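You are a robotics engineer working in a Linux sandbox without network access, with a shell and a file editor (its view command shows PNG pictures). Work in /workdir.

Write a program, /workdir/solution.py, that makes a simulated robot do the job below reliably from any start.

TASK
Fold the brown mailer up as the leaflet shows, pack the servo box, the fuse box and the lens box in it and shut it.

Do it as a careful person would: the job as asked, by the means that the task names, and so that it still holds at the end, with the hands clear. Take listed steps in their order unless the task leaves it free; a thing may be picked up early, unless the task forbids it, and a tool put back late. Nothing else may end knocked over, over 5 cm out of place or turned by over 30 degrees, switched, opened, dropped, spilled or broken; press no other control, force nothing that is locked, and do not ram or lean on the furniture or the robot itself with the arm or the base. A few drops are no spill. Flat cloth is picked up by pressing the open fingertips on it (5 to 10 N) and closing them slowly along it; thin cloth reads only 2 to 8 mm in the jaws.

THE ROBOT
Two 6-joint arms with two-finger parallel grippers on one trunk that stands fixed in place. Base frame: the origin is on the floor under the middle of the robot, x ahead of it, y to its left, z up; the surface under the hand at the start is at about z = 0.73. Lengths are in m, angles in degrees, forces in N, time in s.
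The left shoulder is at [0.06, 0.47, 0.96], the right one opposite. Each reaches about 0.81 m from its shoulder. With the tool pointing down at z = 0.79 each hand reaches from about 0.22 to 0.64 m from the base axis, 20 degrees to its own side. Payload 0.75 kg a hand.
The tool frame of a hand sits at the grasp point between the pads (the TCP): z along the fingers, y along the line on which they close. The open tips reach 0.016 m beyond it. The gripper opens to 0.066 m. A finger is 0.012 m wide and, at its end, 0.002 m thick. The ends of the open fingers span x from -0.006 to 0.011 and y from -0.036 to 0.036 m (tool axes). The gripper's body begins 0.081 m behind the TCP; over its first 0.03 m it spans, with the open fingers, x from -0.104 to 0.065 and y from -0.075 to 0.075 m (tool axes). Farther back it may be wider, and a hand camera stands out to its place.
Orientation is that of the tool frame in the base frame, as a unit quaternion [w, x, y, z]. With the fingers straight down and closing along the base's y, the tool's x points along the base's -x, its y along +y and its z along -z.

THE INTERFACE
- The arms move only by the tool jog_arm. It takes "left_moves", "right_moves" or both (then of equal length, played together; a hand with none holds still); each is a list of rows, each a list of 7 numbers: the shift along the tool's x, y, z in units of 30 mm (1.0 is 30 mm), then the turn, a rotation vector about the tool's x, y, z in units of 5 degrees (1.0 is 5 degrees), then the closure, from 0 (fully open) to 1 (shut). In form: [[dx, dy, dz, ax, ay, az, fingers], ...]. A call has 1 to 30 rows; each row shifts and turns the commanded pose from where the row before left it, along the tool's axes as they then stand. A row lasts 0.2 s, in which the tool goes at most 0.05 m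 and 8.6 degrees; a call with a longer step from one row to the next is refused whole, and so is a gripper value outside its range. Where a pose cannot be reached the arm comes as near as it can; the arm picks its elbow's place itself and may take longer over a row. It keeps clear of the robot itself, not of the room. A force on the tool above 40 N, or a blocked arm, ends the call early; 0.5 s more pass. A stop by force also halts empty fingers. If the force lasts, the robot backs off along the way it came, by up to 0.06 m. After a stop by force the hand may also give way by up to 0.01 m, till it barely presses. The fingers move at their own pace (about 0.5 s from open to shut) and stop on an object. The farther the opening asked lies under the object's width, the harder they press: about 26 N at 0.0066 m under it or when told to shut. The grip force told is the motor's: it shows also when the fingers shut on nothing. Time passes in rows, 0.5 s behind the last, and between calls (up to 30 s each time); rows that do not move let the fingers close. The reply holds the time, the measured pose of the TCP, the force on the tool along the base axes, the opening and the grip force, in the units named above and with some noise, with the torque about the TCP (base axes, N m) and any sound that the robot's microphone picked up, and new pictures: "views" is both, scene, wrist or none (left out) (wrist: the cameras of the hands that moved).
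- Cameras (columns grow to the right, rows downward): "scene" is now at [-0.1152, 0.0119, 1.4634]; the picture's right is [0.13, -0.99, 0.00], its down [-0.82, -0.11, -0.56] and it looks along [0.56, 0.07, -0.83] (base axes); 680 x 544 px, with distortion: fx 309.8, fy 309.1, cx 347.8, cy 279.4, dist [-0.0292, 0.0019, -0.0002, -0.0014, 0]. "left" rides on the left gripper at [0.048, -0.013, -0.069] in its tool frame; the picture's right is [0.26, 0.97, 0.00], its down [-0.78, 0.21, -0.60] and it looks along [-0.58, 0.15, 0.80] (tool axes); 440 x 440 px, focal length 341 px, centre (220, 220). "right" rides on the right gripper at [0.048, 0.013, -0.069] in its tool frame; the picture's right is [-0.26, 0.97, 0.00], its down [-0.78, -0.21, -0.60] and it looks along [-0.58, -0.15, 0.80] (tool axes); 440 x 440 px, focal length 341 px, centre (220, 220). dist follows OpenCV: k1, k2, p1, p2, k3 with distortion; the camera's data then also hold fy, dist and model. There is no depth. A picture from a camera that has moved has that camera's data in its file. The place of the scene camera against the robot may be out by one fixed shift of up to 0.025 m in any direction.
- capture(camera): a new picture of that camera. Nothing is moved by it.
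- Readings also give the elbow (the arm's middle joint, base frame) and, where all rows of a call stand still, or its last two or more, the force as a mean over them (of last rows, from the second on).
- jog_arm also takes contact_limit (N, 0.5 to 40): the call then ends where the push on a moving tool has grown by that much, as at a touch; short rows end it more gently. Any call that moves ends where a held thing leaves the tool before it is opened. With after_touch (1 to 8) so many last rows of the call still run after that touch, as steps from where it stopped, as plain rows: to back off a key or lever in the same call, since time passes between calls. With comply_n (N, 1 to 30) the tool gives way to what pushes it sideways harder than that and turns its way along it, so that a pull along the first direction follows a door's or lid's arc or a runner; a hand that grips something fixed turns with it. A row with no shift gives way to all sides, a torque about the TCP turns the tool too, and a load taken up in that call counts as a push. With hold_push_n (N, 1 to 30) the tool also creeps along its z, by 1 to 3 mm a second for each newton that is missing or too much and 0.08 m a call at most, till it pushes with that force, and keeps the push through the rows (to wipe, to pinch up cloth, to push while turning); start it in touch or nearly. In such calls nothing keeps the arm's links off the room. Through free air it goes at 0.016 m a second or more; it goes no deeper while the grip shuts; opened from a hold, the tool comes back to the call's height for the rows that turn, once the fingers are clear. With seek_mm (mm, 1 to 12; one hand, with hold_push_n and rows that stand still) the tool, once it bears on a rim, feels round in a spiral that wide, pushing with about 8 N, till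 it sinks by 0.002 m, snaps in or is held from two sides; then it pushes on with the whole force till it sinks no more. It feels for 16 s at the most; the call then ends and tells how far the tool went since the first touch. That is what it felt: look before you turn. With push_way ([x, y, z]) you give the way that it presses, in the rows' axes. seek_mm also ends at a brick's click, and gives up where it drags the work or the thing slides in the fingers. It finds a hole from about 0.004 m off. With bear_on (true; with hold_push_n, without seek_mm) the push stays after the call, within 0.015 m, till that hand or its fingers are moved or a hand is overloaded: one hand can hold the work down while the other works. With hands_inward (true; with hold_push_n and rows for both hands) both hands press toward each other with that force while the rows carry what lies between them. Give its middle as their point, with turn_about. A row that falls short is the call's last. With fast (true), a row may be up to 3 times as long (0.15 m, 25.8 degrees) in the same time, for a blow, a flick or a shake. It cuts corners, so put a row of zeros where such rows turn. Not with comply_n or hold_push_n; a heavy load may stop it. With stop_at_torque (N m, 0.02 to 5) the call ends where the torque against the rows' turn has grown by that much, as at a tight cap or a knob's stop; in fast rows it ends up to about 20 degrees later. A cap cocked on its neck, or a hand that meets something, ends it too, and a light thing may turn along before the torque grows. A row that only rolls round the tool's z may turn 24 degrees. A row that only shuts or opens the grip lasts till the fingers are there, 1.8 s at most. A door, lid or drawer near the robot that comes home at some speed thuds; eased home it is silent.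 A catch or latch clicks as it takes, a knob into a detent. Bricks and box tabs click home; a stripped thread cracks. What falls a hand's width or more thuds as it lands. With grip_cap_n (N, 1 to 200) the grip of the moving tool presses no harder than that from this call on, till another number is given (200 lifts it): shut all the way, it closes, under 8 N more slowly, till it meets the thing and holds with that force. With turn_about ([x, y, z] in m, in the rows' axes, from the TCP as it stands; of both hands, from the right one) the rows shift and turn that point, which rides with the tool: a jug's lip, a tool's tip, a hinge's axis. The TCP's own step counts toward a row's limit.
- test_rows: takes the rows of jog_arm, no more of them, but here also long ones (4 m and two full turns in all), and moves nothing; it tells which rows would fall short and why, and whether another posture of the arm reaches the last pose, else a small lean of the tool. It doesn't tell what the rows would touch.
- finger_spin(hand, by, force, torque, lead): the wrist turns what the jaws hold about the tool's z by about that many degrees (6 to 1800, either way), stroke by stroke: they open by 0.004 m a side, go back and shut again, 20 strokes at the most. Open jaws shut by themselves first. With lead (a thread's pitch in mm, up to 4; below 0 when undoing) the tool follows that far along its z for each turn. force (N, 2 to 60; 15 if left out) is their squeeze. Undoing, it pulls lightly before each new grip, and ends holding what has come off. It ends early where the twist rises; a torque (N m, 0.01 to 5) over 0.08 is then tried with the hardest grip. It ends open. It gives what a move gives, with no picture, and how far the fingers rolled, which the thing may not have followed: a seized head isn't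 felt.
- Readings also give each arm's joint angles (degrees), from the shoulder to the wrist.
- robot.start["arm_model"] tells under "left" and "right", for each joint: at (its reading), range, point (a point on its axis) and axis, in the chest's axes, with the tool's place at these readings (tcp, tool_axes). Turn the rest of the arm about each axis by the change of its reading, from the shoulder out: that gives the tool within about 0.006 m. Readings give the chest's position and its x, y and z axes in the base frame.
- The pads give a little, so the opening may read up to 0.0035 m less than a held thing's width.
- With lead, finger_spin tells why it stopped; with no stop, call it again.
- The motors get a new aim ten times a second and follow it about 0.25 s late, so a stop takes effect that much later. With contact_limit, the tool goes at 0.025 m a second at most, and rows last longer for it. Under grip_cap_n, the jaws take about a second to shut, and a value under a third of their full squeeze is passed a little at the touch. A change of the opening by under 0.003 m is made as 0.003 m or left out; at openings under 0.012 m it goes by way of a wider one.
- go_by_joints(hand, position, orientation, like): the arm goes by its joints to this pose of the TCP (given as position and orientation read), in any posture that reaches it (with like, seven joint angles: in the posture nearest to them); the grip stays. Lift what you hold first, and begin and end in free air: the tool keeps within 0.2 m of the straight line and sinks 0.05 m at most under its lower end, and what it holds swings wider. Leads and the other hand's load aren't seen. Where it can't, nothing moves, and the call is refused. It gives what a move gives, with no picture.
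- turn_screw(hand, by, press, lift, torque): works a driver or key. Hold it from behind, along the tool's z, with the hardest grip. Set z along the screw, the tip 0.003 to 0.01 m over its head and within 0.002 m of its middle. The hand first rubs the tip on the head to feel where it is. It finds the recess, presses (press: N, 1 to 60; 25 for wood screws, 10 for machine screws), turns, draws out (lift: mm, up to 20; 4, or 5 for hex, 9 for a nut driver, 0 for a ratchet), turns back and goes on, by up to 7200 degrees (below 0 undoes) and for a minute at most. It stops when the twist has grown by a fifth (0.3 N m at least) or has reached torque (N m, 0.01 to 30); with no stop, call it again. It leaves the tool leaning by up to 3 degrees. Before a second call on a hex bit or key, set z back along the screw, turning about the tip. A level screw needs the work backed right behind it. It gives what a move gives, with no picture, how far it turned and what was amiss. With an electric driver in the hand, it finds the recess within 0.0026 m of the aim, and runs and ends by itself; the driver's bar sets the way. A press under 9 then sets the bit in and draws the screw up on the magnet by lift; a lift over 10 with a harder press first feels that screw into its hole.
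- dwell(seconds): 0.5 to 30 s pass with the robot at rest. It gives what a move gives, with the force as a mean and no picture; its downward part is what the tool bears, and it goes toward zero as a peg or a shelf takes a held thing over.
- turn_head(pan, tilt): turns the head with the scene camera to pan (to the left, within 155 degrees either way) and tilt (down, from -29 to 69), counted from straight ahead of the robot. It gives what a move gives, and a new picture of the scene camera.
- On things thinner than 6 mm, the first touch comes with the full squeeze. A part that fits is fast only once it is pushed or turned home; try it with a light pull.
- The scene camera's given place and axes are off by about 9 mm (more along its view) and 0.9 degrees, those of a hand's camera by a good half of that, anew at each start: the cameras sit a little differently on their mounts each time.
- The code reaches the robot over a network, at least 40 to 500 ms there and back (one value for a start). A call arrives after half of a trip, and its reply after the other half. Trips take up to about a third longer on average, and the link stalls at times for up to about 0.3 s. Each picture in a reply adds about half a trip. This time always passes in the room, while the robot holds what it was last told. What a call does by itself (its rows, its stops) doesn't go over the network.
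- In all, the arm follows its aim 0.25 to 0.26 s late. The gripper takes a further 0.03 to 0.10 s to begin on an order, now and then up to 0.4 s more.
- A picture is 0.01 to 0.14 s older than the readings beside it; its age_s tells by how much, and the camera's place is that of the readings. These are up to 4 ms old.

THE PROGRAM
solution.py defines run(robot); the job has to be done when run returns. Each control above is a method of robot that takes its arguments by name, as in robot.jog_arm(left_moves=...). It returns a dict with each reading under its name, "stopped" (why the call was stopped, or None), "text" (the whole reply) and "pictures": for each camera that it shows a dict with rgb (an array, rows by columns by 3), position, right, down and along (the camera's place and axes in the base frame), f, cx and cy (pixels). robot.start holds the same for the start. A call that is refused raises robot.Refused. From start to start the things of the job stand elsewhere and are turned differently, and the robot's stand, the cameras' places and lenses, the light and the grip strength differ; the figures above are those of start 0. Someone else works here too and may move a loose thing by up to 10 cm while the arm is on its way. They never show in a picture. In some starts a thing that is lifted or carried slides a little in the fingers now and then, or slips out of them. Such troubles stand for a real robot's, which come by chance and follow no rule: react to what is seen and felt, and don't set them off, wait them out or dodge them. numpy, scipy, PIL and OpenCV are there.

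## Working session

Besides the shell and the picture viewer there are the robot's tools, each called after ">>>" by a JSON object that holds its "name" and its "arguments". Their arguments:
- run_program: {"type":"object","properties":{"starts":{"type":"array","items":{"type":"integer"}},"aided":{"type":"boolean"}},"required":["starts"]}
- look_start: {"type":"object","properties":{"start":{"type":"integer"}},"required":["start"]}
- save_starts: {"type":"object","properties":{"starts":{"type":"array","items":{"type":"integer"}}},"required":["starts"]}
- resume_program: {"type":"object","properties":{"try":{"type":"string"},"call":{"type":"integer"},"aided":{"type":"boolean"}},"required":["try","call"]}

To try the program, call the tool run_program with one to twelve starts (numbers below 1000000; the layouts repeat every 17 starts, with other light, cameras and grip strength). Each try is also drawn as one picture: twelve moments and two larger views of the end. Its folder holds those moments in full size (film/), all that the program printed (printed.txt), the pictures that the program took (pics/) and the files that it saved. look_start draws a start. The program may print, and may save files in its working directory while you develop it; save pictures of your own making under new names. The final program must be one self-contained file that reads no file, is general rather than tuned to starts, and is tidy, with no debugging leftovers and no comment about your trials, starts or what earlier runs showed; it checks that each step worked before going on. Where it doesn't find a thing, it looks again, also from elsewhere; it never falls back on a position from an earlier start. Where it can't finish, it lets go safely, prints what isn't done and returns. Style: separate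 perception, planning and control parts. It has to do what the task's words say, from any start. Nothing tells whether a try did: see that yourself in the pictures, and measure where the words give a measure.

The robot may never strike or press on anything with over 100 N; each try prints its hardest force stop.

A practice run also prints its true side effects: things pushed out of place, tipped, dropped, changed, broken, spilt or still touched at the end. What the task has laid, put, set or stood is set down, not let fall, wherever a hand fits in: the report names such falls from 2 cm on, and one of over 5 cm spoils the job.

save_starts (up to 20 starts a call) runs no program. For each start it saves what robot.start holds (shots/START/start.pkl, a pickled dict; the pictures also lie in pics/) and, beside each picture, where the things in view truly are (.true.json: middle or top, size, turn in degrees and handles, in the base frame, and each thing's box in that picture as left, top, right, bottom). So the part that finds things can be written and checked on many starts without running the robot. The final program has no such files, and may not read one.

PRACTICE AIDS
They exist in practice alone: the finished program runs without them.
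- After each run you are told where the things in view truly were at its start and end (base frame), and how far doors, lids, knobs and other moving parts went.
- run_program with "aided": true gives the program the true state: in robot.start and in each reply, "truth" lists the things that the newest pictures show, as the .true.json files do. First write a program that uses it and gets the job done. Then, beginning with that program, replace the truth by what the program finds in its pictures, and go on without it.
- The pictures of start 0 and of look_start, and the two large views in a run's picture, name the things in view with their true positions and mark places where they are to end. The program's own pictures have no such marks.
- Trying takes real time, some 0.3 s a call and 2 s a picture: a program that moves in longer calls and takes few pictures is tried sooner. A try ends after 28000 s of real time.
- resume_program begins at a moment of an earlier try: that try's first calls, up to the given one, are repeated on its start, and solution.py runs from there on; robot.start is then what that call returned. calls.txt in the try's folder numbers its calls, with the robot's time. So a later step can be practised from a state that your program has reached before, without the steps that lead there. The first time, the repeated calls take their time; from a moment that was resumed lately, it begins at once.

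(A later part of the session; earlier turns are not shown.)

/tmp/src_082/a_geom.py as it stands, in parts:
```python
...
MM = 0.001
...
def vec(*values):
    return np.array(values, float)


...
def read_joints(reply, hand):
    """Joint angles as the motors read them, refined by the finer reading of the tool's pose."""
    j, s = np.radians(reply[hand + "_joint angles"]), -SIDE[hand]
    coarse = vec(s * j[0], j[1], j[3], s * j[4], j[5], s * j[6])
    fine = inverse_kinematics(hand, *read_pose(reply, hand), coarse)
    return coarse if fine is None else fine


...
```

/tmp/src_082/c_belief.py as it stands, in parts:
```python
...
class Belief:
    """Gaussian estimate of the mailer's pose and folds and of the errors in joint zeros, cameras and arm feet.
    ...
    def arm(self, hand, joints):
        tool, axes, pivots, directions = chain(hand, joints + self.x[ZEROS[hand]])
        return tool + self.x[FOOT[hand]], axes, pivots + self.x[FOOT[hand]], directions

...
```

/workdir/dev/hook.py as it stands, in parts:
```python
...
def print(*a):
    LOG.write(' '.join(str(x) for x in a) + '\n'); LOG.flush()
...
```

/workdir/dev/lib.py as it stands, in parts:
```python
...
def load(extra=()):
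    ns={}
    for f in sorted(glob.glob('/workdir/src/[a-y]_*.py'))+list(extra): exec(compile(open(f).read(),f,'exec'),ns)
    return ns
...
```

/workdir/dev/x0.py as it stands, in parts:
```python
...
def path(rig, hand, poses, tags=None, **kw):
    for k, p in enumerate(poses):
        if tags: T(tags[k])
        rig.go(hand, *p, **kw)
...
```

```bash
cd /workdir; cat dev/lib.py | head -60; grep -n "def " dev/fitlib.py; sed -n 1,165p src/a_geom.py
```

```text
import glob,pickle,sys,time,json
def load(extra=()):
    ns={}
    for f in sorted(glob.glob('/workdir/src/[a-y]_*.py'))+list(extra): exec(compile(open(f).read(),f,'exec'),ns)
    return ns
globals().update({k:v for k,v in load().items() if not k.startswith('__')})
np.set_printoptions(precision=3,suppress=True,linewidth=200)
def solve(hand,pose,near=None):
    s=SIDE[hand]
    if near is None:
        near=np.radians([-s*55,0,90,0,60,0]); q=inverse_kinematics(hand,pose.position,pose.axes,near)
        if q is None: return None
        if q[4]<0: q=q+[0,0,0,np.pi,0,np.pi]; q[4]*=-1
        q[3]=wrap(q[3]); q[5]=wrap(q[5]); return q
    return inverse_kinematics(hand,pose.position,pose.axes,near)
def mk(x=0.385,y=0.0,yaw=0,**f):
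    b=Belief(); b.x[:3]=x,y,np.radians(yaw)
    for n,a in f.items():
        for m in HINGES:
            if ''.join(w[0] for w in m.split())==n: b.x[FOLD[m]]=np.radians(a)
    return b
def gaps(b,pose,folds=None,touch=(),other=None,tipfree=0.0):
    fr=b.frames(folds); F=finger_cloud(pose); B=body_cloud(pose); tipp=pose.position+pose.axes@TIP
    Fs=F[(tipp-F)@pose.axes[:,2]>=tipfree-1e-9][::3]; out={}
    for n in PANELS:
        out[n]=panel_gap(fr,n,B if n in touch else np.vstack([B,Fs]))
    out['table']=B[:,2].min()-TABLE
    out['plate']=np.hypot(np.maximum(B[:,0]-0.18,0),np.maximum(B[:,2]-0.83,0)).min()
    if other is not None: out['hand']=cKDTree(np.vstack([body_cloud(other),finger_cloud(other)[::8]])).query(np.vstack([B,F[::8]]),distance_upper_bound=0.06)[0].min()
    return out
def worst(g,n=3): return ' '.join(f'{k}={1000*v:.0f}' for k,v in sorted(g.items(),key=lambda kv:kv[1])[:n])
7:def short(n): return ''.join(w[0] for w in n.split())
8:def captures(r):
14:def view_of(e):
16:def belief_of(e):
20:def true_belief(e):
25:def overlay(b,v,scale=1.5,crop=None):
34:def save(ims,cols=3,path='/tmp/m.png'):
37:def true_pose(T):
48:    def __init__(s,reply): s.start=reply
49:def job_at(run,n):
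import contextlib
import copy
import heapq
import itertools
import re
from collections import namedtuple

import cv2
import numpy as np
from scipy.ndimage import map_coordinates
from scipy.spatial import ConvexHull, cKDTree
from scipy.spatial.transform import Rotation

# ----------------------------------------------------------------------------
# Geometry and arm kinematics
# ----------------------------------------------------------------------------

MM = 0.001
TABLE = 0.73
PLATE_FRONT, PLATE_TOP = 0.18, 0.83  # the plate that carries the arms
X, Y, Z = np.eye(3)
DOWN = np.diag([-1.0, 1.0, -1.0])
SIDE = {"left": 1, "right": -1}
OTHER = {"left": "right", "right": "left"}


class Failure(Exception):
    """A step that cannot be completed."""


class NoWay(Failure):
    """A move that cannot be planned; nothing has moved."""


def vec(*values):
    return np.array(values, float)


def unit(vectors):
    return vectors / (np.linalg.norm(vectors, axis=-1, keepdims=True) + 1e-12)


def turn(axis, angle):
    """Rotation matrix about a unit axis (radians)."""
    k = np.array([[0, -axis[2], axis[1]], [axis[2], 0, -axis[0]], [-axis[1], axis[0], 0]])
    return np.eye(3) + np.sin(angle) * k + (1 - np.cos(angle)) * k @ k


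def rot(axis, degrees):
    return turn(axis, np.radians(degrees))


def from_rotvec(v):
    angle = np.linalg.norm(v)
    return turn(v / angle, angle) if angle > 1e-12 else np.eye(3)


def to_rotvec(matrix):
    return Rotation.from_matrix(matrix).as_rotvec()


def wrap(angle, period=2 * np.pi):
    return (angle + period / 2) % period - period / 2


SHOULDER = {"left": vec(0.06, 0.47, 0.96), "right": vec(0.06, -0.47, 0.96)}
UPPER_ARM, UPPER_ARM_SKEW = np.hypot(0.05955, 0.3), np.arctan2(0.05955, 0.3)
FOREARM, WRIST_TO_TCP = 0.3, 0.1997
FLANGE = np.array([[0, 0, 1.0], [0, 1, 0], [-1, 0, 0]])


def chain(hand, q):
    """Tool position, tool axes, and a point and the axis of each joint."""
    shoulder, waist = SHOULDER[hand], turn(Z, q[0])
    elbow = shoulder + waist @ turn(Y, q[1] + UPPER_ARM_SKEW) @ (UPPER_ARM * Z)
    forearm = waist @ turn(Y, q[1] + q[2] - np.pi / 2)
    wrist = elbow + FOREARM * forearm[:, 0]
    rolled = forearm @ turn(X, q[3])
    axes = rolled @ turn(Y, q[4]) @ turn(X, q[5]) @ FLANGE
    points = np.array([shoulder, shoulder, elbow, wrist, wrist, wrist])
    directions = np.array([Z, waist[:, 1], waist[:, 1], forearm[:, 0], rolled[:, 1], axes[:, 2]])
    return wrist + WRIST_TO_TCP * axes[:, 2], axes, points, directions


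def inverse_kinematics(hand, position, axes, near):
    """The joint angles nearest to `near` that give this tool pose, or None."""
    d = position - WRIST_TO_TCP * axes[:, 2] - SHOULDER[hand]
    cosine = (d @ d - UPPER_ARM ** 2 - FOREARM ** 2) / (2 * UPPER_ARM * FOREARM)
    if abs(cosine) > 1:
        return None
    bend, waist = np.arccos(cosine), np.arctan2(d[1], d[0])
    shoulder = (np.arctan2(np.hypot(d[0], d[1]), d[2]) - UPPER_ARM_SKEW
                - np.arctan2(FOREARM * np.sin(bend), UPPER_ARM + FOREARM * cosine))
    elbow = bend + UPPER_ARM_SKEW
    m = (turn(Z, waist) @ turn(Y, shoulder + elbow - np.pi / 2)).T @ axes @ FLANGE.T
    roll, pitch, spin = np.arctan2(m[1, 0], -m[2, 0]), np.arccos(np.clip(m[0, 0], -1, 1)), np.arctan2(m[0, 1], m[0, 2])
    options = [near + wrap(vec(waist, shoulder, elbow, *wrist) - near)
               for wrist in ((roll, pitch, spin), (roll + np.pi, -pitch, spin + np.pi))]
    return min(options, key=lambda q: np.abs(q - near).sum())


def upright_joints(hand, position, axes):
    """The joint angles for a tool pose with the wrist bent the usual way and not wound up, or None."""
    q = inverse_kinematics(hand, position, axes, vec(0, 0, 1.5, 0, 1, 0))
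    return q if q is None or q[4] > 0 else wrap(q * (1, 1, 1, 1, -1, 1) + (0, 0, 0, np.pi, 0, np.pi))


def read_pose(reply, hand):
    w, x, y, z = reply[hand + "_orientation"]
    return vec(*reply[hand + "_position"]), Rotation.from_quat([x, y, z, w]).as_matrix()


def read_joints(reply, hand):
    """Joint angles as the motors read them, refined by the finer reading of the tool's pose."""
    j, s = np.radians(reply[hand + "_joint angles"]), -SIDE[hand]
    coarse = vec(s * j[0], j[1], j[3], s * j[4], j[5], s * j[6])
    fine = inverse_kinematics(hand, *read_pose(reply, hand), coarse)
    return coarse if fine is None else fine


def box_corners(low, high):
    return np.array([(x, y, z) for x in (low[0], high[0]) for y in (low[1], high[1]) for z in (low[2], high[2])]) * MM


def surface_points(corners, spacing):
    """Points spread over the convex hull of some corners."""
    points = []
    for a, b, c in corners[ConvexHull(corners).simplices]:
        n = int(np.ceil(max(np.linalg.norm(d) for d in (b - a, c - a, c - b)) / spacing))
        points += [a + (b - a) * i / n + (c - a) * j / n for i in range(n + 1) for j in range(n + 1 - i)]
    points = np.vstack([corners, points])
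    return points[np.union1d(np.unique(np.round(points / spacing), axis=0, return_index=True)[1], range(len(corners)))]


# The hand, as convex solids in the tool frame. A finger's y counts from the inner face of its tip.
TIP = vec(1.5, 0, 17) * MM
FULL_OPENING = 0.066
FINGER = np.vstack([box_corners((x0, y0, z), (x1, y1, z))[::2] for z, x0, x1, y0, y1 in (
    (17, -4, 7.5, 0, 1.5), (-33, -19, 23, 5, 25), (-52, -26, 32, 7, 28), (-72, -17, 20, 8, 28))])
HAND_BODY = [box_corners((-20, -75, -95), (22, 75, -71)), box_corners((-42, -22, -130), (32, 22, -92)),
             box_corners((-36, -36, -215), (36, 36, -130)), box_corners((-104, -24, -134), (-42, 24, -92)),
             box_corners((43, -25, -89), (65, 25, -68))]
FINGER_POINTS = surface_points(FINGER, 3 * MM)
BODY_POINTS = np.vstack([surface_points(part, 8 * MM) for part in HAND_BODY])


def both_fingers(points, opening):
    return [(points + Y * opening / 2) * (1, s, 1) for s in (1, -1)]


Pose = namedtuple("Pose", "position axes grip")


def grip_for(millimetres):
    """The closure that leaves the jaws this far open."""
    return float(np.clip(1 - millimetres * MM / FULL_OPENING, 0, 1))


def at_tip(point, axes, grip=1.0, finger=0):
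    """The pose that puts a fingertip at a point; finger is +1 or -1 along the tool's y, 0 for between."""
    return Pose(point - axes @ (TIP + Y * finger * FULL_OPENING / 2 * (1 - grip)), axes, grip)


def shifted(pose, by):
    return pose._replace(position=pose.position + by)
```

```bash
cd /workdir; cat > /tmp/nipz.py <<'E'
import sys; sys.path.insert(0,'/workdir/dev')
from lib import *
from fitlib import true_pose
for run in sys.argv[1:]:
    log=pickle.load(open(glob.glob(f'/workdir/runs/{run}*')[0]+'/log.pkl','rb'))
    print(run)
    for i,e in enumerate(log):
        if e['tag'].endswith(('nip/grip','nip/land')) and e['arms']:
            h=list(e['arms'])[0]; b=Belief(); b.x=e['x']; r=e['reply']
            P,A=b.arm(h,read_joints(r,h))[:2]; w=r[h+'_gripper_width']
            out=[]
            for s in (1,-1):
                c=np.array([P+A@vec(x*MM,s*w/2,17*MM) for x in (-4,7.5)]); c=(c-b.origin)@b.axes; c=c[np.argmin(c[:,2])]
                out.append(f"{s:+d}:({c[0]*1000:.1f},{c[1]*1000:.1f},{c[2]*1000:.1f})")
            nxt=log[i+1]['reply'][h+'_gripper_width']
            print(' ',e['n'],e['tag'][-22:],h[0],f'w{w*1000:.1f}',*out,f'-> w{nxt*1000:.1f}' if 'grip' in e['tag'] else '', 'T',np.round(r[h+'_wrist_torque'],2))
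E
OMP_NUM_THREADS=1 python3 /tmp/nipz.py 083_start4 083_start7 | cut -c1-150; for s in 7 11; do W=120 dev/S 083_start$s | tail -4; done
```

```text
083_start4
  109 lift_edge/nip/land r w66.0 +1:(-5.8,-154.7,3.1) -1:(-5.7,-220.7,0.0)  T [-0.09  0.02  0.  ]
  113 lift_edge/nip/grip r w58.8 +1:(4.0,-158.2,1.5) -1:(4.4,-217.0,-0.4) -> w57.0 T [ 0.54 -0.03  0.08]
  119 lift_edge/nip/grip r w54.6 +1:(1.8,-162.8,1.3) -1:(2.2,-217.4,-0.8) -> w53.6 T [ 0.6  0.  -0.1]
  134 lift_edge/nip/land l w65.6 +1:(-5.9,220.5,0.8) -1:(-6.3,155.0,3.8)  T [0.11 0.03 0.06]
  138 lift_edge/nip/grip l w57.6 +1:(3.9,217.3,-0.1) -1:(3.6,159.7,1.7) -> w55.8 T [-0.4   0.03  0.05]
  144 lift_edge/nip/grip l w54.2 +1:(3.1,217.5,-0.7) -1:(2.8,163.3,1.4) -> w54.0 T [-0.61 -0.08  0.05]
  156 lift_edge/nip/land l w65.6 +1:(178.3,139.1,1.2) -1:(178.1,73.6,4.2)  T [0.06 0.07 0.04]
  160 lift_edge/nip/grip l w57.2 +1:(176.9,135.3,1.0) -1:(176.2,78.1,1.9) -> w53.6 T [-0.58  0.11 -0.36]
  166 lift_edge/nip/grip l w49.0 +1:(175.9,132.8,0.4) -1:(175.1,83.9,1.9) -> w46.4 T [-0.39  0.04  0.21]
  266 lift/nip/land l w66.0 +1:(-53.7,-31.3,3.4) -1:(-119.6,-30.8,0.1)  T [ 0.1   0.04 -0.01]
  270 lift/nip/grip l w58.0 +1:(-58.4,-25.4,2.1) -1:(-116.3,-25.9,0.3) -> w38.2 T [-0.03 -0.44 -0.17]
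  276 lift/nip/grip l w57.6 +1:(-57.9,-22.0,1.7) -1:(-115.5,-22.8,0.1) -> w56.8 T [-0.02 -0.7   0.01]
  288 lift/nip/land l w66.0 +1:(-53.4,-30.6,3.5) -1:(-119.3,-30.7,0.1)  T [0.09 0.04 0.01]
  292 lift/nip/grip l w52.2 +1:(-58.8,-23.9,2.3) -1:(-111.0,-24.3,0.9) -> w50.4 T [-0.19 -0.64 -0.06]
  298 lift/nip/grip l w47.8 +1:(-58.2,-23.4,2.2) -1:(-106.0,-24.1,0.4) -> w19.6 T [-0.33 -0.82 -0.19]
083_start7
  153 lift_edge/nip/land l w65.5 +1:(6.7,218.1,2.2) -1:(6.4,152.6,5.4)  T [0.05 0.05 0.01]
  157 lift_edge/nip/grip l w58.0 +1:(4.1,218.8,-0.3) -1:(3.8,160.8,1.0) -> w56.3 T [-0.3   0.01 -0.14]
  165 lift_edge/nip/grip l w40.9 +1:(-8.1,209.2,-0.7) -1:(-8.4,168.3,1.0) -> w0.0 T [-0.61 -0.06  0.04]
  177 lift_edge/nip/land l w66.1 +1:(7.1,218.0,-0.6) -1:(6.7,152.0,2.7)  T [ 0.03  0.05 -0.04]
  181 lift_edge/nip/grip l w60.6 +1:(-5.1,217.4,-1.4) -1:(-5.1,156.9,1.2) -> w54.8 T [-0.33  0.07 -0.05]
  187 lift_edge/nip/grip l w50.2 +1:(3.6,215.2,-1.2) -1:(3.1,165.0,0.9) -> w48.7 T [-0.38  0.13  0.  ]
  200 lift_edge/nip/land r w65.8 +1:(-6.0,-155.7,8.2) -1:(-5.8,-221.4,5.1)  T [-0.06  0.05  0.01]
  204 lift_edge/nip/grip r w51.3 +1:(1.1,-163.8,1.3) -1:(2.1,-215.1,0.2) -> w29.6 T [0.26 0.07 0.1 ]
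  218 lift_edge/nip/land r w66.1 +1:(4.8,-154.9,3.7) -1:(4.9,-221.0,0.6)  T [-0.05  0.04 -0.03]
  222 lift_edge/nip/grip r w57.4 +1:(2.6,-159.2,1.1) -1:(2.7,-216.6,-0.8) -> w55.7 T [ 0.39  0.12 -0.02]
  228 lift_edge/nip/grip r w53.9 +1:(1.9,-162.0,1.2) -1:(2.3,-215.8,-1.0) -> w53.6 T [ 0.43  0.07 -0.04]
  242 lift_edge/nip/land r w65.8 +1:(178.8,-73.8,3.6) -1:(179.0,-139.5,0.6)  T [-0.07  0.01  0.  ]
  246 lift_edge/nip/grip r w56.5 +1:(176.6,-78.8,1.4) -1:(176.6,-135.3,0.5) -> w51.0 T [0.56 0.12 0.3 ]
  252 lift_edge/nip/grip r w49.6 +1:(173.0,-83.4,1.4) -1:(173.8,-133.0,0.0) -> w46.4 T [ 0.49  0.03 -0.08]
  338 lift/nip/land r w66.1 +1:(-118.9,29.5,0.5) -1:(-52.9,29.6,3.5)  T [-0.05  0.1   0.02]
  342 lift/nip/grip r w61.8 +1:(-115.9,27.7,1.2) -1:(-54.1,27.2,2.4) -> w40.3 T [ 0.08 -0.91 -0.05]
  348 lift/nip/grip r w58.0 +1:(-115.9,26.7,0.8) -1:(-58.0,26.1,2.5) -> w55.4 T [-0.03 -0.94  0.09]
  360 lift/nip/land r w65.5 +1:(-117.0,32.0,2.8) -1:(-51.6,31.9,6.3)  T [-0.07  0.09  0.  ]
  364 lift/nip/grip r w55.7 +1:(-111.0,28.1,1.4) -1:(-55.3,27.5,2.9) -> w49.9 T [ 0.08 -0.81  0.06]
  370 lift/nip/grip r w50.5 +1:(-108.6,26.6,0.9) -1:(-58.1,25.9,2.6) -> w16.5 T [ 0.05 -0.58  0.3 ]
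== 299 t=675 tow the mailer M282,-91,2 b=80 li=24 rw=3 ri=21
== 355 t=774 fold the front part M375,-69,0 f=20 b=75 li=25
== 377 t=821 fold the front part M373,-70,-1 f=59 b=74 li=25
RESULT STOPPED in raise the front wall: fold the front part t=821 cpu=97 M373,-70,-1 f=59 b=74 li=25
== 287 t=665 tow the mailer M276,87,0 b=80 rt=-5 ri=12
== 345 t=775 fold the front part M373,66,0 f=4 b=75 ri=19
== 367 t=819 fold the front part M374,66,0 f=31 b=75 ri=19
RESULT STOPPED in raise the front wall: fold the front part t=819 cpu=90 M374,66,0 f=31 b=75 ri=19
```

```bash
cd /workdir; dev/L 083_start7 148 232 130 | grep -v "travel\|retire"
```

```text
#151 LOOK lift_edge/nip/approach left 1.3s dP1.5,2.1,-0.1 
#152 lift_edge/nip/approach l:-2,190,13 e-2,2,4 F-3,4,2 w65.5/0 | M281,-70,2 
#153 lift_edge/nip/land l:1,185,4 e-1,-1,2 F-3,3,2 w65.5/0 | M281,-70,2 
#154 lift_edge/nip/press l:-1,190,0 e-3,4,-1 F1,-4,5 w65.8/0 | M281,-70,2 
#155 lift_edge/nip/press l:-1,191,0 e-3,4,-2 F1,-4,11 w66.1/1 | M281,-70,2 
#156 lift_edge/nip l:-1,190,0 e-2,6,-1 F0,2,14 w58.3/1 | M281,-67,2 
#157 lift_edge/nip/grip l:-2,190,0 e-2,5,-1 F1,1,13 w58.0/7 | M281,-67,2 
#158 lift_edge/nip l:1,178,21 e1,1,-3 F-5,13,19 w56.3/4 | M283,-71,2 lt=5 li=40
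#159 lift_edge/nip l:-1,183,12 e-1,2,-2 F-3,6,1 w40.6/0 | M282,-71,2 li=15 !! stopped in row 6 (left hand): the held thing left th
#160 lift_edge/nip/take_up_again r:-27,-332,214 e-2,-0,1 F-0,1,-2 w65.8/0 | M282,-71,2 li=15
#161 lift_edge/nip/take_up_again | M282,-71,2 li=15
#162 lift_edge/nip l:-1,189,1 e-1,1,-1 F4,-5,-3 w66.1/0 | M285,-88,3 lt=-4 li=7
#163 lift_edge/nip/press l:-2,190,-0 e-2,2,-2 F1,-5,8 w65.8/0 | M285,-88,2 lt=-4 li=6
#164 lift_edge/nip/press l:-2,190,-0 e-2,2,-2 F1,-4,16 w65.8/0 | M285,-88,2 lt=-4 li=6
#165 lift_edge/nip/grip l:-2,189,0 e-2,1,-1 F1,-5,14 w40.9/5 | M284,-77,2,t1 lt=-5 li=6
#166 lift_edge/nip l:-2,171,3 e-2,1,-16 F0,0,3 w0.0/24 | M284,-78,2 lt=-4 li=6
#167 lift_edge/nip l:1,156,1 e1,2,-3 F3,-6,4 w0.0/24 | M289,-92,3 lt=-5 li=6
#168 lift_edge/nip l:0,187,14 e0,1,-2 F2,-5,-2 w65.8/0 | M289,-93,3 lt=-4 li=6
#172 LOOK lift_edge/measure left 5.5s dP2.1,0.6,0.3 missed ['f']
== 172 t=346 fold the left inner part M289,-92,3 li=12
#175 LOOK lift_edge/nip/approach left 1.0s dP2.0,1.1,0.1 
#176 lift_edge/nip/approach l:-3,191,9 e-3,3,-1 F-2,5,2 w66.1/0 | M289,-92,3 li=12
#177 lift_edge/nip/land l:1,185,1 e-1,0,-1 F-4,5,2 w66.1/0 | M289,-92,3 li=12
#178 lift_edge/nip/press l:2,186,-0 e-1,1,-2 F1,-4,6 w65.5/0 | M289,-92,3 li=12
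#179 lift_edge/nip/press l:2,187,-0 e-1,2,-2 F1,-4,14 w65.5/0 | M288,-92,3 li=12
#180 lift_edge/nip l:1,187,-0 e1,3,-2 F5,-5,12 w60.6/7 | M289,-89,3 li=12
#181 lift_edge/nip/grip l:1,187,-0 e1,3,-2 F6,-5,11 w60.6/7 | M289,-89,3 li=12
#182 lift_edge/nip l:1,180,20 e1,2,-5 F-6,14,19 w54.8/8 | M289,-90,3 lt=3 li=57
#183 lift_edge/nip l:1,183,11 e1,2,-2 F4,-4,5 w51.3/4 | M289,-95,3 li=36
#184 lift_edge/nip l:-2,190,0 e-2,2,-2 F3,-6,-2 w66.1/0 | M287,-95,4 li=26
#185 lift_edge/nip/press l:-2,190,-0 e-2,2,-2 F1,-2,8 w66.1/0 | M287,-95,4 li=24
#186 lift_edge/nip/press l:-2,190,-0 e-2,2,-2 F1,-4,12 w66.1/0 | M287,-95,4 li=24
#187 lift_edge/nip/grip l:-2,190,-0 e-2,2,-2 F2,-6,16 w50.2/7 | M285,-88,3 li=23
#188 lift_edge/nip l:2,175,19 e2,2,-3 F-5,14,20 w48.7/5 | M285,-96,2 li=66
#189 lift_edge/nip l:2,180,11 e2,3,-2 F4,-5,6 w48.4/5 | M285,-96,2 li=45
#190 lift_edge/nip l:1,187,13 e1,1,-2 F5,-8,-2 w66.1/0 | M285,-97,2 li=32
#194 LOOK lift_edge/measure left 4.9s dP3.3,0.9,0.4 missed ['f']
== 194 t=395 fold the right inner part M284,-97,2 li=32
#198 LOOK lift_edge/nip/approach right 1.2s dP2.6,1.4,0.5 
#199 lift_edge/nip/approach r:6,-187,15 e6,1,5 F2,0,3 w65.8/0 | M284,-97,2 
#200 lift_edge/nip/land r:0,-189,7 e6,1,5 F2,-0,4 w65.8/0 | M284,-97,2 
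#201 lift_edge/nip/press r:-4,-191,4 e2,-1,2 F2,1,3 w65.8/0 | M284,-97,2 
#202 lift_edge/nip/press r:-8,-195,1 e-2,-5,-1 F0,-1,5 w65.8/0 | M284,-97,2 
#203 lift_edge/nip r:-6,-191,1 e-5,-7,-1 F-7,-6,12 w57.4/0 | M286,-98,2 
#204 lift_edge/nip/grip r:-4,-190,1 e-3,-5,-1 F-5,-4,11 w51.3/7 | M287,-98,2 
#205 lift_edge/nip r:2,-172,14 e1,1,-7 F-2,-5,3 w29.6/0 | M289,-98,3 
While trying to fold the right inner part: the finger slipped off the right inner part.
#207 lift_edge/let_go/jump | M289,-98,3 
#208 lift_edge/let_go/grip r:5,-174,28 e5,0,5 F-0,-1,-3 w9.9/0 | M289,-98,3 
#209 lift_edge/let_go r:4,-175,38 e4,-0,4 F3,3,-4 w9.9/0 | M289,-98,3 
#210 lift_edge/let_go/back_out r:3,-135,84 e3,-1,5 F0,-2,-5 w9.9/0 | M289,-98,3 
#212 lift_edge/let_go/jump | M289,-98,3 
#213 LOOK lift_edge  1.0s dP2.0,1.9,0.3 
== 213 t=434 fold the right inner part M289,-98,3 
#216 LOOK lift_edge/nip/approach right 1.3s dP2.1,1.9,0.6 
#217 lift_edge/nip/approach r:-1,-188,9 e-0,-0,-1 F0,-0,2 w66.1/0 | M289,-98,3 
#218 lift_edge/nip/land r:-1,-188,2 e-1,-0,0 F-4,-3,3 w66.1/0 | M289,-98,3 
#219 lift_edge/nip/press r:-2,-189,0 e-2,-2,-1 F3,2,3 w66.1/0 | M289,-98,3 
#220 lift_edge/nip/press r:-2,-189,0 e-2,-2,-2 F4,2,12 w66.1/0 | M289,-98,3 
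#221 lift_edge/nip r:-3,-188,0 e-2,-4,-1 F-0,-4,14 w57.7/0 | M289,-100,3 
#222 lift_edge/nip/grip r:-3,-188,0 e-2,-4,-2 F0,-2,16 w57.4/6 | M289,-100,3 
#223 lift_edge/nip r:-3,-179,21 e-2,-3,-3 F-6,-9,23 w55.7/4 | M289,-100,2 ri=43
#224 lift_edge/nip r:-1,-183,12 e-1,-2,-2 F4,2,1 w53.9/5 | M289,-96,3 ri=22
#225 lift_edge/nip r:-2,-189,1 e-2,-1,-1 F4,4,-5 w65.8/0 | M289,-94,3 ri=18
#226 lift_edge/nip/press r:-2,-190,0 e-2,-2,-1 F1,3,8 w66.1/0 | M289,-95,3 ri=15
#227 lift_edge/nip/press r:-2,-190,0 e-2,-2,-2 F3,4,12 w66.1/0 | M289,-95,3 rt=-3 ri=12
#228 lift_edge/nip/grip r:-3,-189,0 e-3,-1,-2 F2,4,14 w53.9/7 | M288,-100,3 rt=-4 ri=9
#229 lift_edge/nip r:-3,-180,21 e-3,-5,-2 F-8,-12,25 w53.6/6 | M289,-99,3 ri=49
#230 lift_edge/nip r:-2,-183,12 e-1,-3,-2 F3,2,2 w53.6/6 | M290,-96,3 ri=27
#231 lift_edge/nip r:-1,-187,14 e-1,-1,-1 F4,4,-3 w65.8/0 | M290,-94,3 ri=22
```

```bash
cd /workdir; cat > /tmp/t.py <<'E'
import sys; sys.path.insert(0,'/workdir/dev')
from lib import *
log=pickle.load(open(glob.glob(f'/workdir/runs/083_start7')[0]+'/log.pkl','rb'))
for e in log:
    if 157<=e['n']<=163:
        r=e['reply']; print(e['n'],e['name'],r['right_position'],r['right_orientation'],r['right_joint angles'])
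        if e['n']==159: print(r['text'][:400])
E
python3 /tmp/t.py; grep -l "left the tool\|left th" runs/0[78]*/log.txt | head -20; grep -h "left th" runs/0[78]*/log.txt | cut -c1-110 | head -20
```

```text
157 jog_arm [0.262, -0.4056, 0.9614] [-0.012, 0.013, 1.0, -0.01] [18.3, -23.6, 0.0, 132.6, -0.7, 72.7, 20.0]
158 jog_arm [0.2619, -0.4056, 0.9614] [-0.012, 0.013, 1.0, -0.01] [18.3, -23.6, 0.0, 132.7, -0.7, 72.7, 20.0]
159 jog_arm [0.2615, -0.4053, 0.9612] [-0.013, 0.014, 1.0, -0.009] [18.3, -23.6, 0.0, 132.7, -0.6, 72.7, 20.0]
time: 320.6
left_position: [0.2717, 0.1056, 0.7588]
left_orientation: [-0.024, -0.024, 0.986, 0.163]
left_contact_force: [-2.7, 5.7, 1.2]
left_wrist_torque: [-0.09, 0.02, 0.06]
left_gripper_width: 0.0406
left_finger_force: 0.1
left_joint angles: [62.5, 43.6, 0.0, 85.4, -6.0, 69.3, 68.3]
left_elbow: [0.175, 0.2481, 1.136]
right_position: [0.2615, -0.4053, 0.9612]
right_orientation: [-0.013, 0.014, 
160 jog_arm [0.2627, -0.405, 0.9612] [-0.011, 0.016, 1.0, -0.007] [18.2, -23.7, 0.0, 132.7, -0.4, 72.4, 20.0]
161 go_by_joints [0.2628, -0.405, 0.9613] [-0.01, 0.016, 1.0, -0.007] [18.2, -23.7, 0.0, 132.6, -0.4, 72.4, 20.0]
162 jog_arm [0.263, -0.4049, 0.9616] [-0.01, 0.016, 1.0, -0.007] [18.1, -23.7, 0.0, 132.6, -0.4, 72.4, 20.0]
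163 jog_arm [0.2631, -0.405, 0.9617] [-0.01, 0.016, 1.0, -0.007] [18.1, -23.7, 0.0, 132.6, -0.4, 72.4, 20.0]
runs/073_start4/log.txt
runs/078_start0/log.txt
runs/078_start4/log.txt
runs/079_start4/log.txt
runs/082_start8/log.txt
runs/083_start7/log.txt
runs/083_start8/log.txt
#409 close3.0 l:-23,-32,124 e9,6,3 F-0,-1,3 w42.8/1 M391,26,731,11,t0 f=90 b=90 l=32 t=116 lw=103 lt=93 li=86 
#413 close4.5 l:-28,-35,105 e10,2,13 F-2,2,1 w31.2/7 M400,23,732,10,t0 f=90 b=90 l=50 t=116 lw=103 lt=93 li=86
#856 second_wall/fold_wall r:-2,-181,19 e-2,3,-1 F-1,-0,0 w40.3/0 | M393,12,10 f=58 b=76 lfe=103 lbe=85 lw=5 r
#328 nip l:-77,-29,12 e3,6,-4 F3,-4,-0 w30.4/0 | M370,8,2 f=14 b=70 ri=18 !! stopped in row 7 (left hand): the
#455 first_wall/fold_wall/lock_wall l:11,81,17 e3,1,5 F-0,1,0 w26.4/2 | M376,1,0 f=82 b=86 lfe=91 lbe=89 lo=89
#162 lift_edge/nip l:-0,184,12 e0,2,-2 F0,0,3 w53.6/6 | M262,23,-2 li=22 !! stopped in row 6 (left hand): the 
#159 lift_edge/nip l:-1,183,12 e-1,2,-2 F-3,6,1 w40.6/0 | M282,-71,2 li=15 !! stopped in row 6 (left hand): th
#158 lift_edge/nip l:-1,180,11 e-1,-3,-3 F1,-2,-1 w32.1/0 | M260,26,-2 li=15 !! stopped in row 5 (left hand): 
```

```bash
cd /workdir; W=110 dev/S 083_start8 | tail -12; n=$(grep -n "swing_back_up" runs/083_start8/log.txt | head -1 | cut -d: -f1); sed -n "$((n-32)),$((n+32))p" runs/083_start8/log.txt | grep -v "travel\|retire\|near" | cut -c1-135
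```

```text
While trying to tow the mailer: the hands cannot reach the mailer to tow it.
While trying to fold the front part: could not tow the mailer.
== 282 t=587 fold the front part M246,-12,0 b=77 lw=3 li=31 ri=24
== 282 t=587 tow the mailer M246,-12,0 b=77 lw=3 li=31 ri=24
While trying to tow the mailer: the hands cannot reach the mailer to tow it.
== 287 t=593 tow the mailer M246,-12,0 b=77 lw=3 li=31 ri=24
While trying to tow the mailer: the hands cannot reach the mailer to tow it.
== 292 t=598 tow the mailer M246,-12,0 b=77 lw=3 li=31 ri=24
While trying to tow the mailer: the hands cannot reach the mailer to tow it.
While trying to fold the front part: could not tow the mailer.
== 302 t=607 fold the front part M246,-12,0 b=77 lw=3 li=31 ri=24
RESULT STOPPED in raise the front wall: fold the front part t=607 cpu=76 M246,-12,0 b=77 lw=3 li=31 ri=24
#196 LOOK lift_edge/measure left 2.2s dP-1.2,-0.8,-0.3 
== 196 t=396 STEP raise the back wall M262,-4,-2 li=32 ri=27
== 196 t=396 fold the back part M262,-4,-2 li=32 ri=27
== 196 t=396 fold the left wing part M262,-4,-2 li=32 ri=27
#199 LOOK lift_edge/nip/approach left 0.8s dP-1.4,-0.7,-0.1 
#200 lift_edge/nip/approach l:185,109,12 e1,2,-1 F-5,6,2 w65.9/0 | M262,-4,-2 li=32
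#201 lift_edge/nip/land l:185,107,4 e1,1,-0 F-6,9,4 w65.9/0 | M262,-4,-2 li=32
#202 lift_edge/nip/press l:185,106,4 e1,1,-0 F2,-3,7 w65.8/0 | M262,-4,-2 li=32
#203 lift_edge/nip/press l:183,107,4 e0,2,-0 F-0,1,16 w65.9/0 | M261,-3,-2 li=32
#204 by_the_wing/lift_edge/nip l:183,104,4 e-1,2,-0 F-3,4,22 w58.0/6 | M261,-3,-2 li=32
#205 lift_edge/nip/grip l:183,104,4 e-0,2,-0 F-3,4,21 w58.0/6 | M261,-3,-2 li=32
#206 by_the_wing/lift_edge/nip l:183,97,20 e-1,-1,-3 F-4,8,19 w54.3/5 | M261,-3,-2 lw=40 li=32
#207 by_the_wing/lift_edge/nip l:184,107,10 e0,5,-2 F4,-6,5 w49.0/4 | M261,-3,-2 lw=14 li=32
#208 by_the_wing/lift_edge/nip l:185,110,4 e1,2,-0 F4,-5,-0 w65.9/0 | M260,-7,-3 lw=14 li=32
#209 lift_edge/nip/press l:185,110,4 e1,2,-1 F1,-2,12 w65.8/0 | M260,-7,-3 lw=14 li=32
#210 lift_edge/nip/press l:184,110,4 e0,2,-1 F1,-1,16 w65.7/0 | M260,-7,-3 lw=14 li=32
#211 lift_edge/nip/grip l:182,106,4 e-2,-1,-1 F3,-5,17 w48.9/3 | M258,-2,-3 lw=14 li=32
#212 by_the_wing/lift_edge/nip l:182,100,18 e-2,5,-2 F-6,10,20 w46.9/5 | M258,-2,-3 lw=50 li=32
#213 by_the_wing/lift_edge/nip l:184,103,10 e1,5,-1 F3,-4,7 w46.3/4 | M259,-4,-3 lw=28 li=32
#214 by_the_wing/lift_edge/nip l:185,105,12 e1,-1,-1 F6,-8,-2 w65.9/0 | M258,-7,-4 lw=23 li=32
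#218 LOOK by_the_wing/lift_edge/measure left 1.5s dP-0.0,-1.4,0.1 
#221 LOOK anchor/bear_on/approach right 0.9s dP-0.9,-0.6,0.0 
#222 anchor/bear_on/approach r:41,-150,19 e3,3,6 F-2,-3,3 w27.6/0 | M258,-6,-4 li=32 ri=27
#223 anchor/bear_on/land r:38,-151,11 e4,4,6 F1,0,2 w27.6/0 | M258,-6,-4 li=32 ri=27
#224 anchor/bear_on/press r:35,-158,4 e0,-1,-1 F-0,1,4 w27.7/0 | M257,-10,-4 li=32 ri=26
#225 anchor/bear_on/press r:37,-158,4 e1,-2,-1 F0,2,16 w27.4/0 | M257,-11,-4 li=32 ri=24
#226 by_the_wing/anchor r:39,-158,3 e3,-2,-1 F-4,-1,14 w27.6/0 | M257,-11,-4 li=32 ri=24
#229 LOOK by_the_wing/swing_back_up/approach left 1.4s dP-1.3,2.9,0.0 ri=27~4(24)! 
#230 by_the_wing/swing_back_up/approach l:183,125,30 e-1,0,-1 F-7,4,4 w65.9/0 | M257,-11,-4 lw=23 ri=24
#231 by_the_wing/swing_back_up l:184,85,41 e-0,1,-3 F-1,1,-4 w65.9/0 | M257,-11,-4,t1 lw=27 ri=24
#232 by_the_wing/swing_back_up l:183,101,22 e-1,-1,1 F2,-1,2 w7.6/0 | M258,-11,-4,t2 lw=27 ri=24
#233 by_the_wing/swing_back_up l:181,101,17 e-4,-3,-1 F0,-1,2 w2.2/13 | M256,-11,-4,t1 lw=36 ri=24
#234 by_the_wing/swing_back_up l:38,108,126 e-2,-0,-2 F6,-6,-4 w2.9/12 | M242,-13,2 l=12 lw=-24 ro=-5 ri=24
#235 by_the_wing/swing_back_up l:109,107,115 e-4,-2,-1 F-7,4,2 w2.9/12 | M245,-12,0,t4 b=48 l=7 lw=10 ri=24
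#236 by_the_wing/swing_back_up/grip l:116,109,117 e3,-0,0 F-4,3,1 w26.9/0 | M246,-12,0,t3 b=47 lw=6 ri=24
#237 by_the_wing/swing_back_up/back_out l:116,149,146 e1,0,-0 F6,-3,-3 w26.9/0 | M246,-12,0 b=37 lw=3 ri=24
#240 LOOK by_the_wing/measure left 6.4s dP0.5,-0.2,0.3 
== 240 t=485 fold the back part M246,-12,0 b=37 lw=3 li=32 ri=24
#243 LOOK by_the_tuck/bend/approach left 1.2s dP0.3,-0.1,0.2 unseen {'left'} 
#244 by_the_tuck/bend/approach l:244,55,49 e-2,-0,1 F-9,6,3 w0.0/15 | M246,-12,0 b=37 lw=3 ri=24
#245 by_the_tuck/bend l:72,54,180 e-1,-1,0 F7,-5,-4 w0.0/14 | M246,-12,0,t5 b=85 l=6 lw=3 ro=2 ri=24
#246 by_the_tuck/bend l:-80,53,114 e7,-2,6 F4,3,12 w0.0/15 | M245,-12,0 b=135 l=11 t=9 lw=3 ri=24
#247 by_the_tuck/bend/wait | M246,-12,0 b=135 l=11 t=11 lw=3 ri=24
#248 by_the_tuck/bend l:184,56,138 e-0,1,-0 F-7,5,2 w0.0/14 | M246,-12,0 b=78 lw=3 ri=24
#252 LOOK by_the_tuck/measure left 2.5s dP0.2,-0.6,0.2 
== 252 t=544 STEP raise the front wall M246,-12,0 b=78 lw=3 ri=24
#256 SIGHT make_room/check_boxes/inspect left lens True 310,393,63 true 312,390,739,62
== 256 t=554 fold the front part M246,-12,0 b=78 ri=24
== 256 t=554 tow the mailer M246,-12,0 b=78 ri=24
While trying to tow the mailer: the hands cannot reach the mailer to tow it.
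#257 keep_in_place/let_go/grip l:26,388,110 e-1,1,-2 F-4,2,0 w65.9/0 | M246,-12,0 b=78 ri=24
#258 lift/keep_in_place/let_go l:24,390,123 e-3,2,0 F-1,1,-5 w65.9/0 | M246,-12,0 b=78 ri=24
#259 keep_in_place/let_go/back_out l:46,389,180 e-2,1,0 F-1,-1,-5 w65.9/0 | M246,-12,0 b=78 ri=24
```

```bash
cd /workdir; cat src/h_layout.py
```

```text
def work_places(bay):
    """Where the mailer is to lie (x, y, yaw): while it is flat, and once its back wall is up."""
    y = np.clip(0, bay.right + 0.245, bay.right + 0.31)
    return vec(min(0.28, bay.far - 0.29), y, 0), vec(0.38, y, 0)


def supposed(belief, place, folds=()):
    """The belief with the mailer at another place and, where given, with other folds."""
    other = belief.copy()
    other.x[POSE] = place
    for name in folds:
        other.x[FOLD[name]] = np.radians(folds[name])
    return other


def lies_at(belief, place, distance, degrees):
    off = belief.x[POSE] - place
    return np.hypot(*off[:2]) < distance and abs(off[2]) < np.radians(degrees)


def tow_holds(belief, hand):
    spots = [(hand + " outer", 0, 135), (hand + " outer", 40, 135), (hand + " outer", 0, 122), (hand + " back ear", 86, 118),
             (hand + " wing", 175, 105), ("lid", 190, 55), ("back", 86, 55), ("floor", 0, 55)]
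    return [TowHold(*spot, angles) for spot in spots if all(abs(belief.fold(name)) < 4 for name in lineage(spot[0]))
            for angles in ((32, 0, -90), (25, 0, 0), (15, 15, 90), (25, 25, -90), (15, -15, 90))]


def tow_plan(belief, obstacles_with, place):
    """A hold on the mailer for each hand, and how far toward a place they can tow it."""
    def poses(hand, hold):
        return [above(towing_pose(belief, hand, hold))] + [towing_pose(step, hand, hold) for step in way]

    def fits(hand, hold):
        return all(around[hand].room_at(pose, table=False) > 7 * MM
                   for around, pose in zip(obstacles[:1] + obstacles, poses(hand, hold)))

    def apart(holds):
        return all(cKDTree(body_cloud(left)).query(body_cloud(right))[0].min() > 0.03
                   for left, right in zip(*map(poses, SIDE, holds)))

    start = belief.x[POSE]
    for share in (1, 0.5, 0.25):
        way = [supposed(belief, start + k * share * (place - start)) for k in (0, 0.25, 0.5, 0.75, 1)]
        obstacles = [obstacles_with(belief=step) for step in way]
        options = [[hold for hold in tow_holds(belief, hand) if fits(hand, hold)] for hand in SIDE]
        for holds in itertools.product(*options):
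            if apart(holds):
                return dict(zip(SIDE, holds)), way[-1].x[POSE]
    raise NoWay("the hands cannot reach the mailer to tow it")


FLAT_WORK_ROOM = ((-30, 30, -245, 245), (150, 218, 130, 245))  # rectangles of u and v; v counts toward the lead hand
UPRIGHT_WORK_ROOM = ((-170, 62, -225, 225), (-110, 100, -172, 172), (-25, 65, -260, 260))


def lead_hand(bay):
    """The hand that reaches best over the middle of the work."""
    return "left" if work_places(bay)[0][1] > -0.03 else "right"


def work_room(bay, place, rectangles):
    """The outlines of the room that the hands need on the table round the mailer."""
    scale = vec(1, SIDE[lead_hand(bay)]) * MM
    return [place[:2] + np.array([(u0, v0), (u1, v0), (u1, v1), (u0, v1)]) * scale for u0, u1, v0, v1 in rectangles]


def swept_room(belief, place):
    """The outlines that the mailer's low panels pass through on the way to a place."""
    return [outline[:, :2] for step in np.linspace(belief.x[POSE], place, 12)
            for outline in panel_outlines(supposed(belief, step).frames()).values()
            if outline[:, 2].min() < TABLE + 0.025]


class Zones:
    """Parts of the table that are to be free of boxes."""

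    def __init__(self, outlines):
        self.grid = TableMap(2 * MM, (0, -0.6), (0.8, 1.3))
        free = np.ones(self.grid.places.shape[:2], np.uint8)
        for outline in outlines:
            cv2.fillPoly(free, [self.cells(outline)[:, ::-1].astype(np.int32)], 0)
        self.distance = cv2.distanceTransform(free, cv2.DIST_L2, 5) * self.grid.cell

    def cells(self, points):
        return np.round((points[:, :2] - self.grid.places[0, 0]) / self.grid.cell).astype(int)

    def gap(self, box):
        return self.distance[tuple(self.cells(box_rim(box)).T)].min()


def box_rim(box):
    shares = np.array([(a, b, 0) for a in (-0.5, -0.25, 0, 0.25, 0.5) for b in (-0.5, 0, 0.5)])
    return box.place + (shares * BOX_SIZE[box.name]) @ rot(Z, box.yaw).T


Grasp = namedtuple("Grasp", "hand quarter tilt")  # with an even quarter turn the jaws span the box's width
GRASPS = list(itertools.starmap(Grasp, itertools.product(SIDE, range(4), (0, 10, 18, 26, -12, -24))))
HOVER = 0.07
SLOTS = {"servo": (6, -32, 0), "fuse": (26, 25, 90), "lens": (-19, 25, 90)}  # u, v, yaw
OPEN_BOX = {"front": 90, "back": 90, **{f"{side} {part}": 90 for side in SIDE
                                        for part in ("front ear", "back ear", "outer", "top", "inner")}}


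def grasp_width(box, grasp):
    return BOX_SIZE[box.name][1 - grasp.quarter % 2]


def grasp_pose(box, grasp, play=18):
    """The hand round a box with its jaws `play` millimetres wider than the box."""
    axes = rot(Z, box.yaw + 90 * grasp.quarter) @ DOWN @ rot(Y, grasp.tilt)
    return at_tip(box.place + 7 * MM * Z, axes, grip_for(grasp_width(box, grasp) / MM + play))


def way_in(box, grasp, inside):
    """From where a box is lowered to its place, and to where the hand backs off."""
    pose = grasp_pose(box, grasp, 5)
    return shifted(pose, -0.085 * pose.axes[:, 2] if inside else 0.03 * Z)


def slot(belief, name):
    u, v, yaw = SLOTS[name]
    return Box(name, belief.point(u, v, CARD / MM), np.degrees(belief.x[2]) + yaw)


def is_packed(belief, box):
    return np.all(np.abs((box_rim(box) - belief.point(4, 0, 0)) @ belief.axes[:, :2]) < vec(48, 74) * MM)


def rated_grasps(box, obstacles, grasps=GRASPS):
    """The grasps that fit round a box where it stands, each with the room that it has."""
    rated = {}
    for grasp in grasps:
        pose = grasp_pose(box, grasp)
        room = min(obstacles[grasp.hand].room_at(shifted(pose, Z * lift), table=False) for lift in (0, 0.03, HOVER))
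        if room > 4 * MM:
            rated[grasp] = min(room, (FULL_OPENING - grasp_width(box, grasp)) / 2)
    return rated


def best_transfer(grasps, target, obstacles, inside):
    """Of some rated grasps, the one with the most room for setting the box down at a target: (grasp, target) or None.

    The target may come back turned by half a turn.
    """
    best, most = None, 2 * MM
    for (grasp, room), half_turn in itertools.product(grasps.items(), (0, 180)):
        turned = target._replace(yaw=target.yaw + half_turn)
        for pose in (grasp_pose(turned, grasp, 5), way_in(turned, grasp, inside)):
            room = min(room, 0.02, obstacles[grasp.hand].room_at(pose, table=False)) if room > most else room
        if room > most:
            best, most = (grasp, turned), room
    return best


def parking_plan(box, grasps, bay, obstacles, zones, later, target, packing_obstacles):
    """A grasp and a place outside some zones for a box, or None.

    Near places are preferred, those outside the zones `later`, and those from which one grasp takes the box to its target.
    """
    packing = [grasp for grasp in GRASPS if best_transfer({grasp: 1}, target, packing_obstacles, True)]
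    places = [Box(box.name, vec(x, y, TABLE), yaw) for x in np.arange(bay.far - 0.03, 0.22, -0.0125)
              for y in np.arange(bay.right + 0.032, bay.left - 0.02, 0.0125) for yaw in (0, 90, 45, 135)]
    costed = [(np.linalg.norm(place.place - box.place) + 0.3 * bool(later and later.gap(place) < 6 * MM), place)
              for place in places if within_bay(bay, box_rim(place)) and zones.gap(place) > 6 * MM]
    best, least = None, np.inf
    for cost, place in sorted(costed, key=lambda item: item[0]):
        if cost < min(least, 0.75) and abs(place.place[1] - box.place[1]) < 0.3:
            cost += 0 if rated_grasps(place, packing_obstacles, packing) else 0.2 if later else np.inf
            transfer = cost < least and best_transfer(grasps, place, obstacles, False)
            if transfer:
                best, least = transfer, cost
    return best


def within_bay(bay, points):
    return np.all((points[:, :2] > (0.2, bay.right + 0.012)) & (points[:, :2] < (bay.far - 0.008, bay.left)))
```

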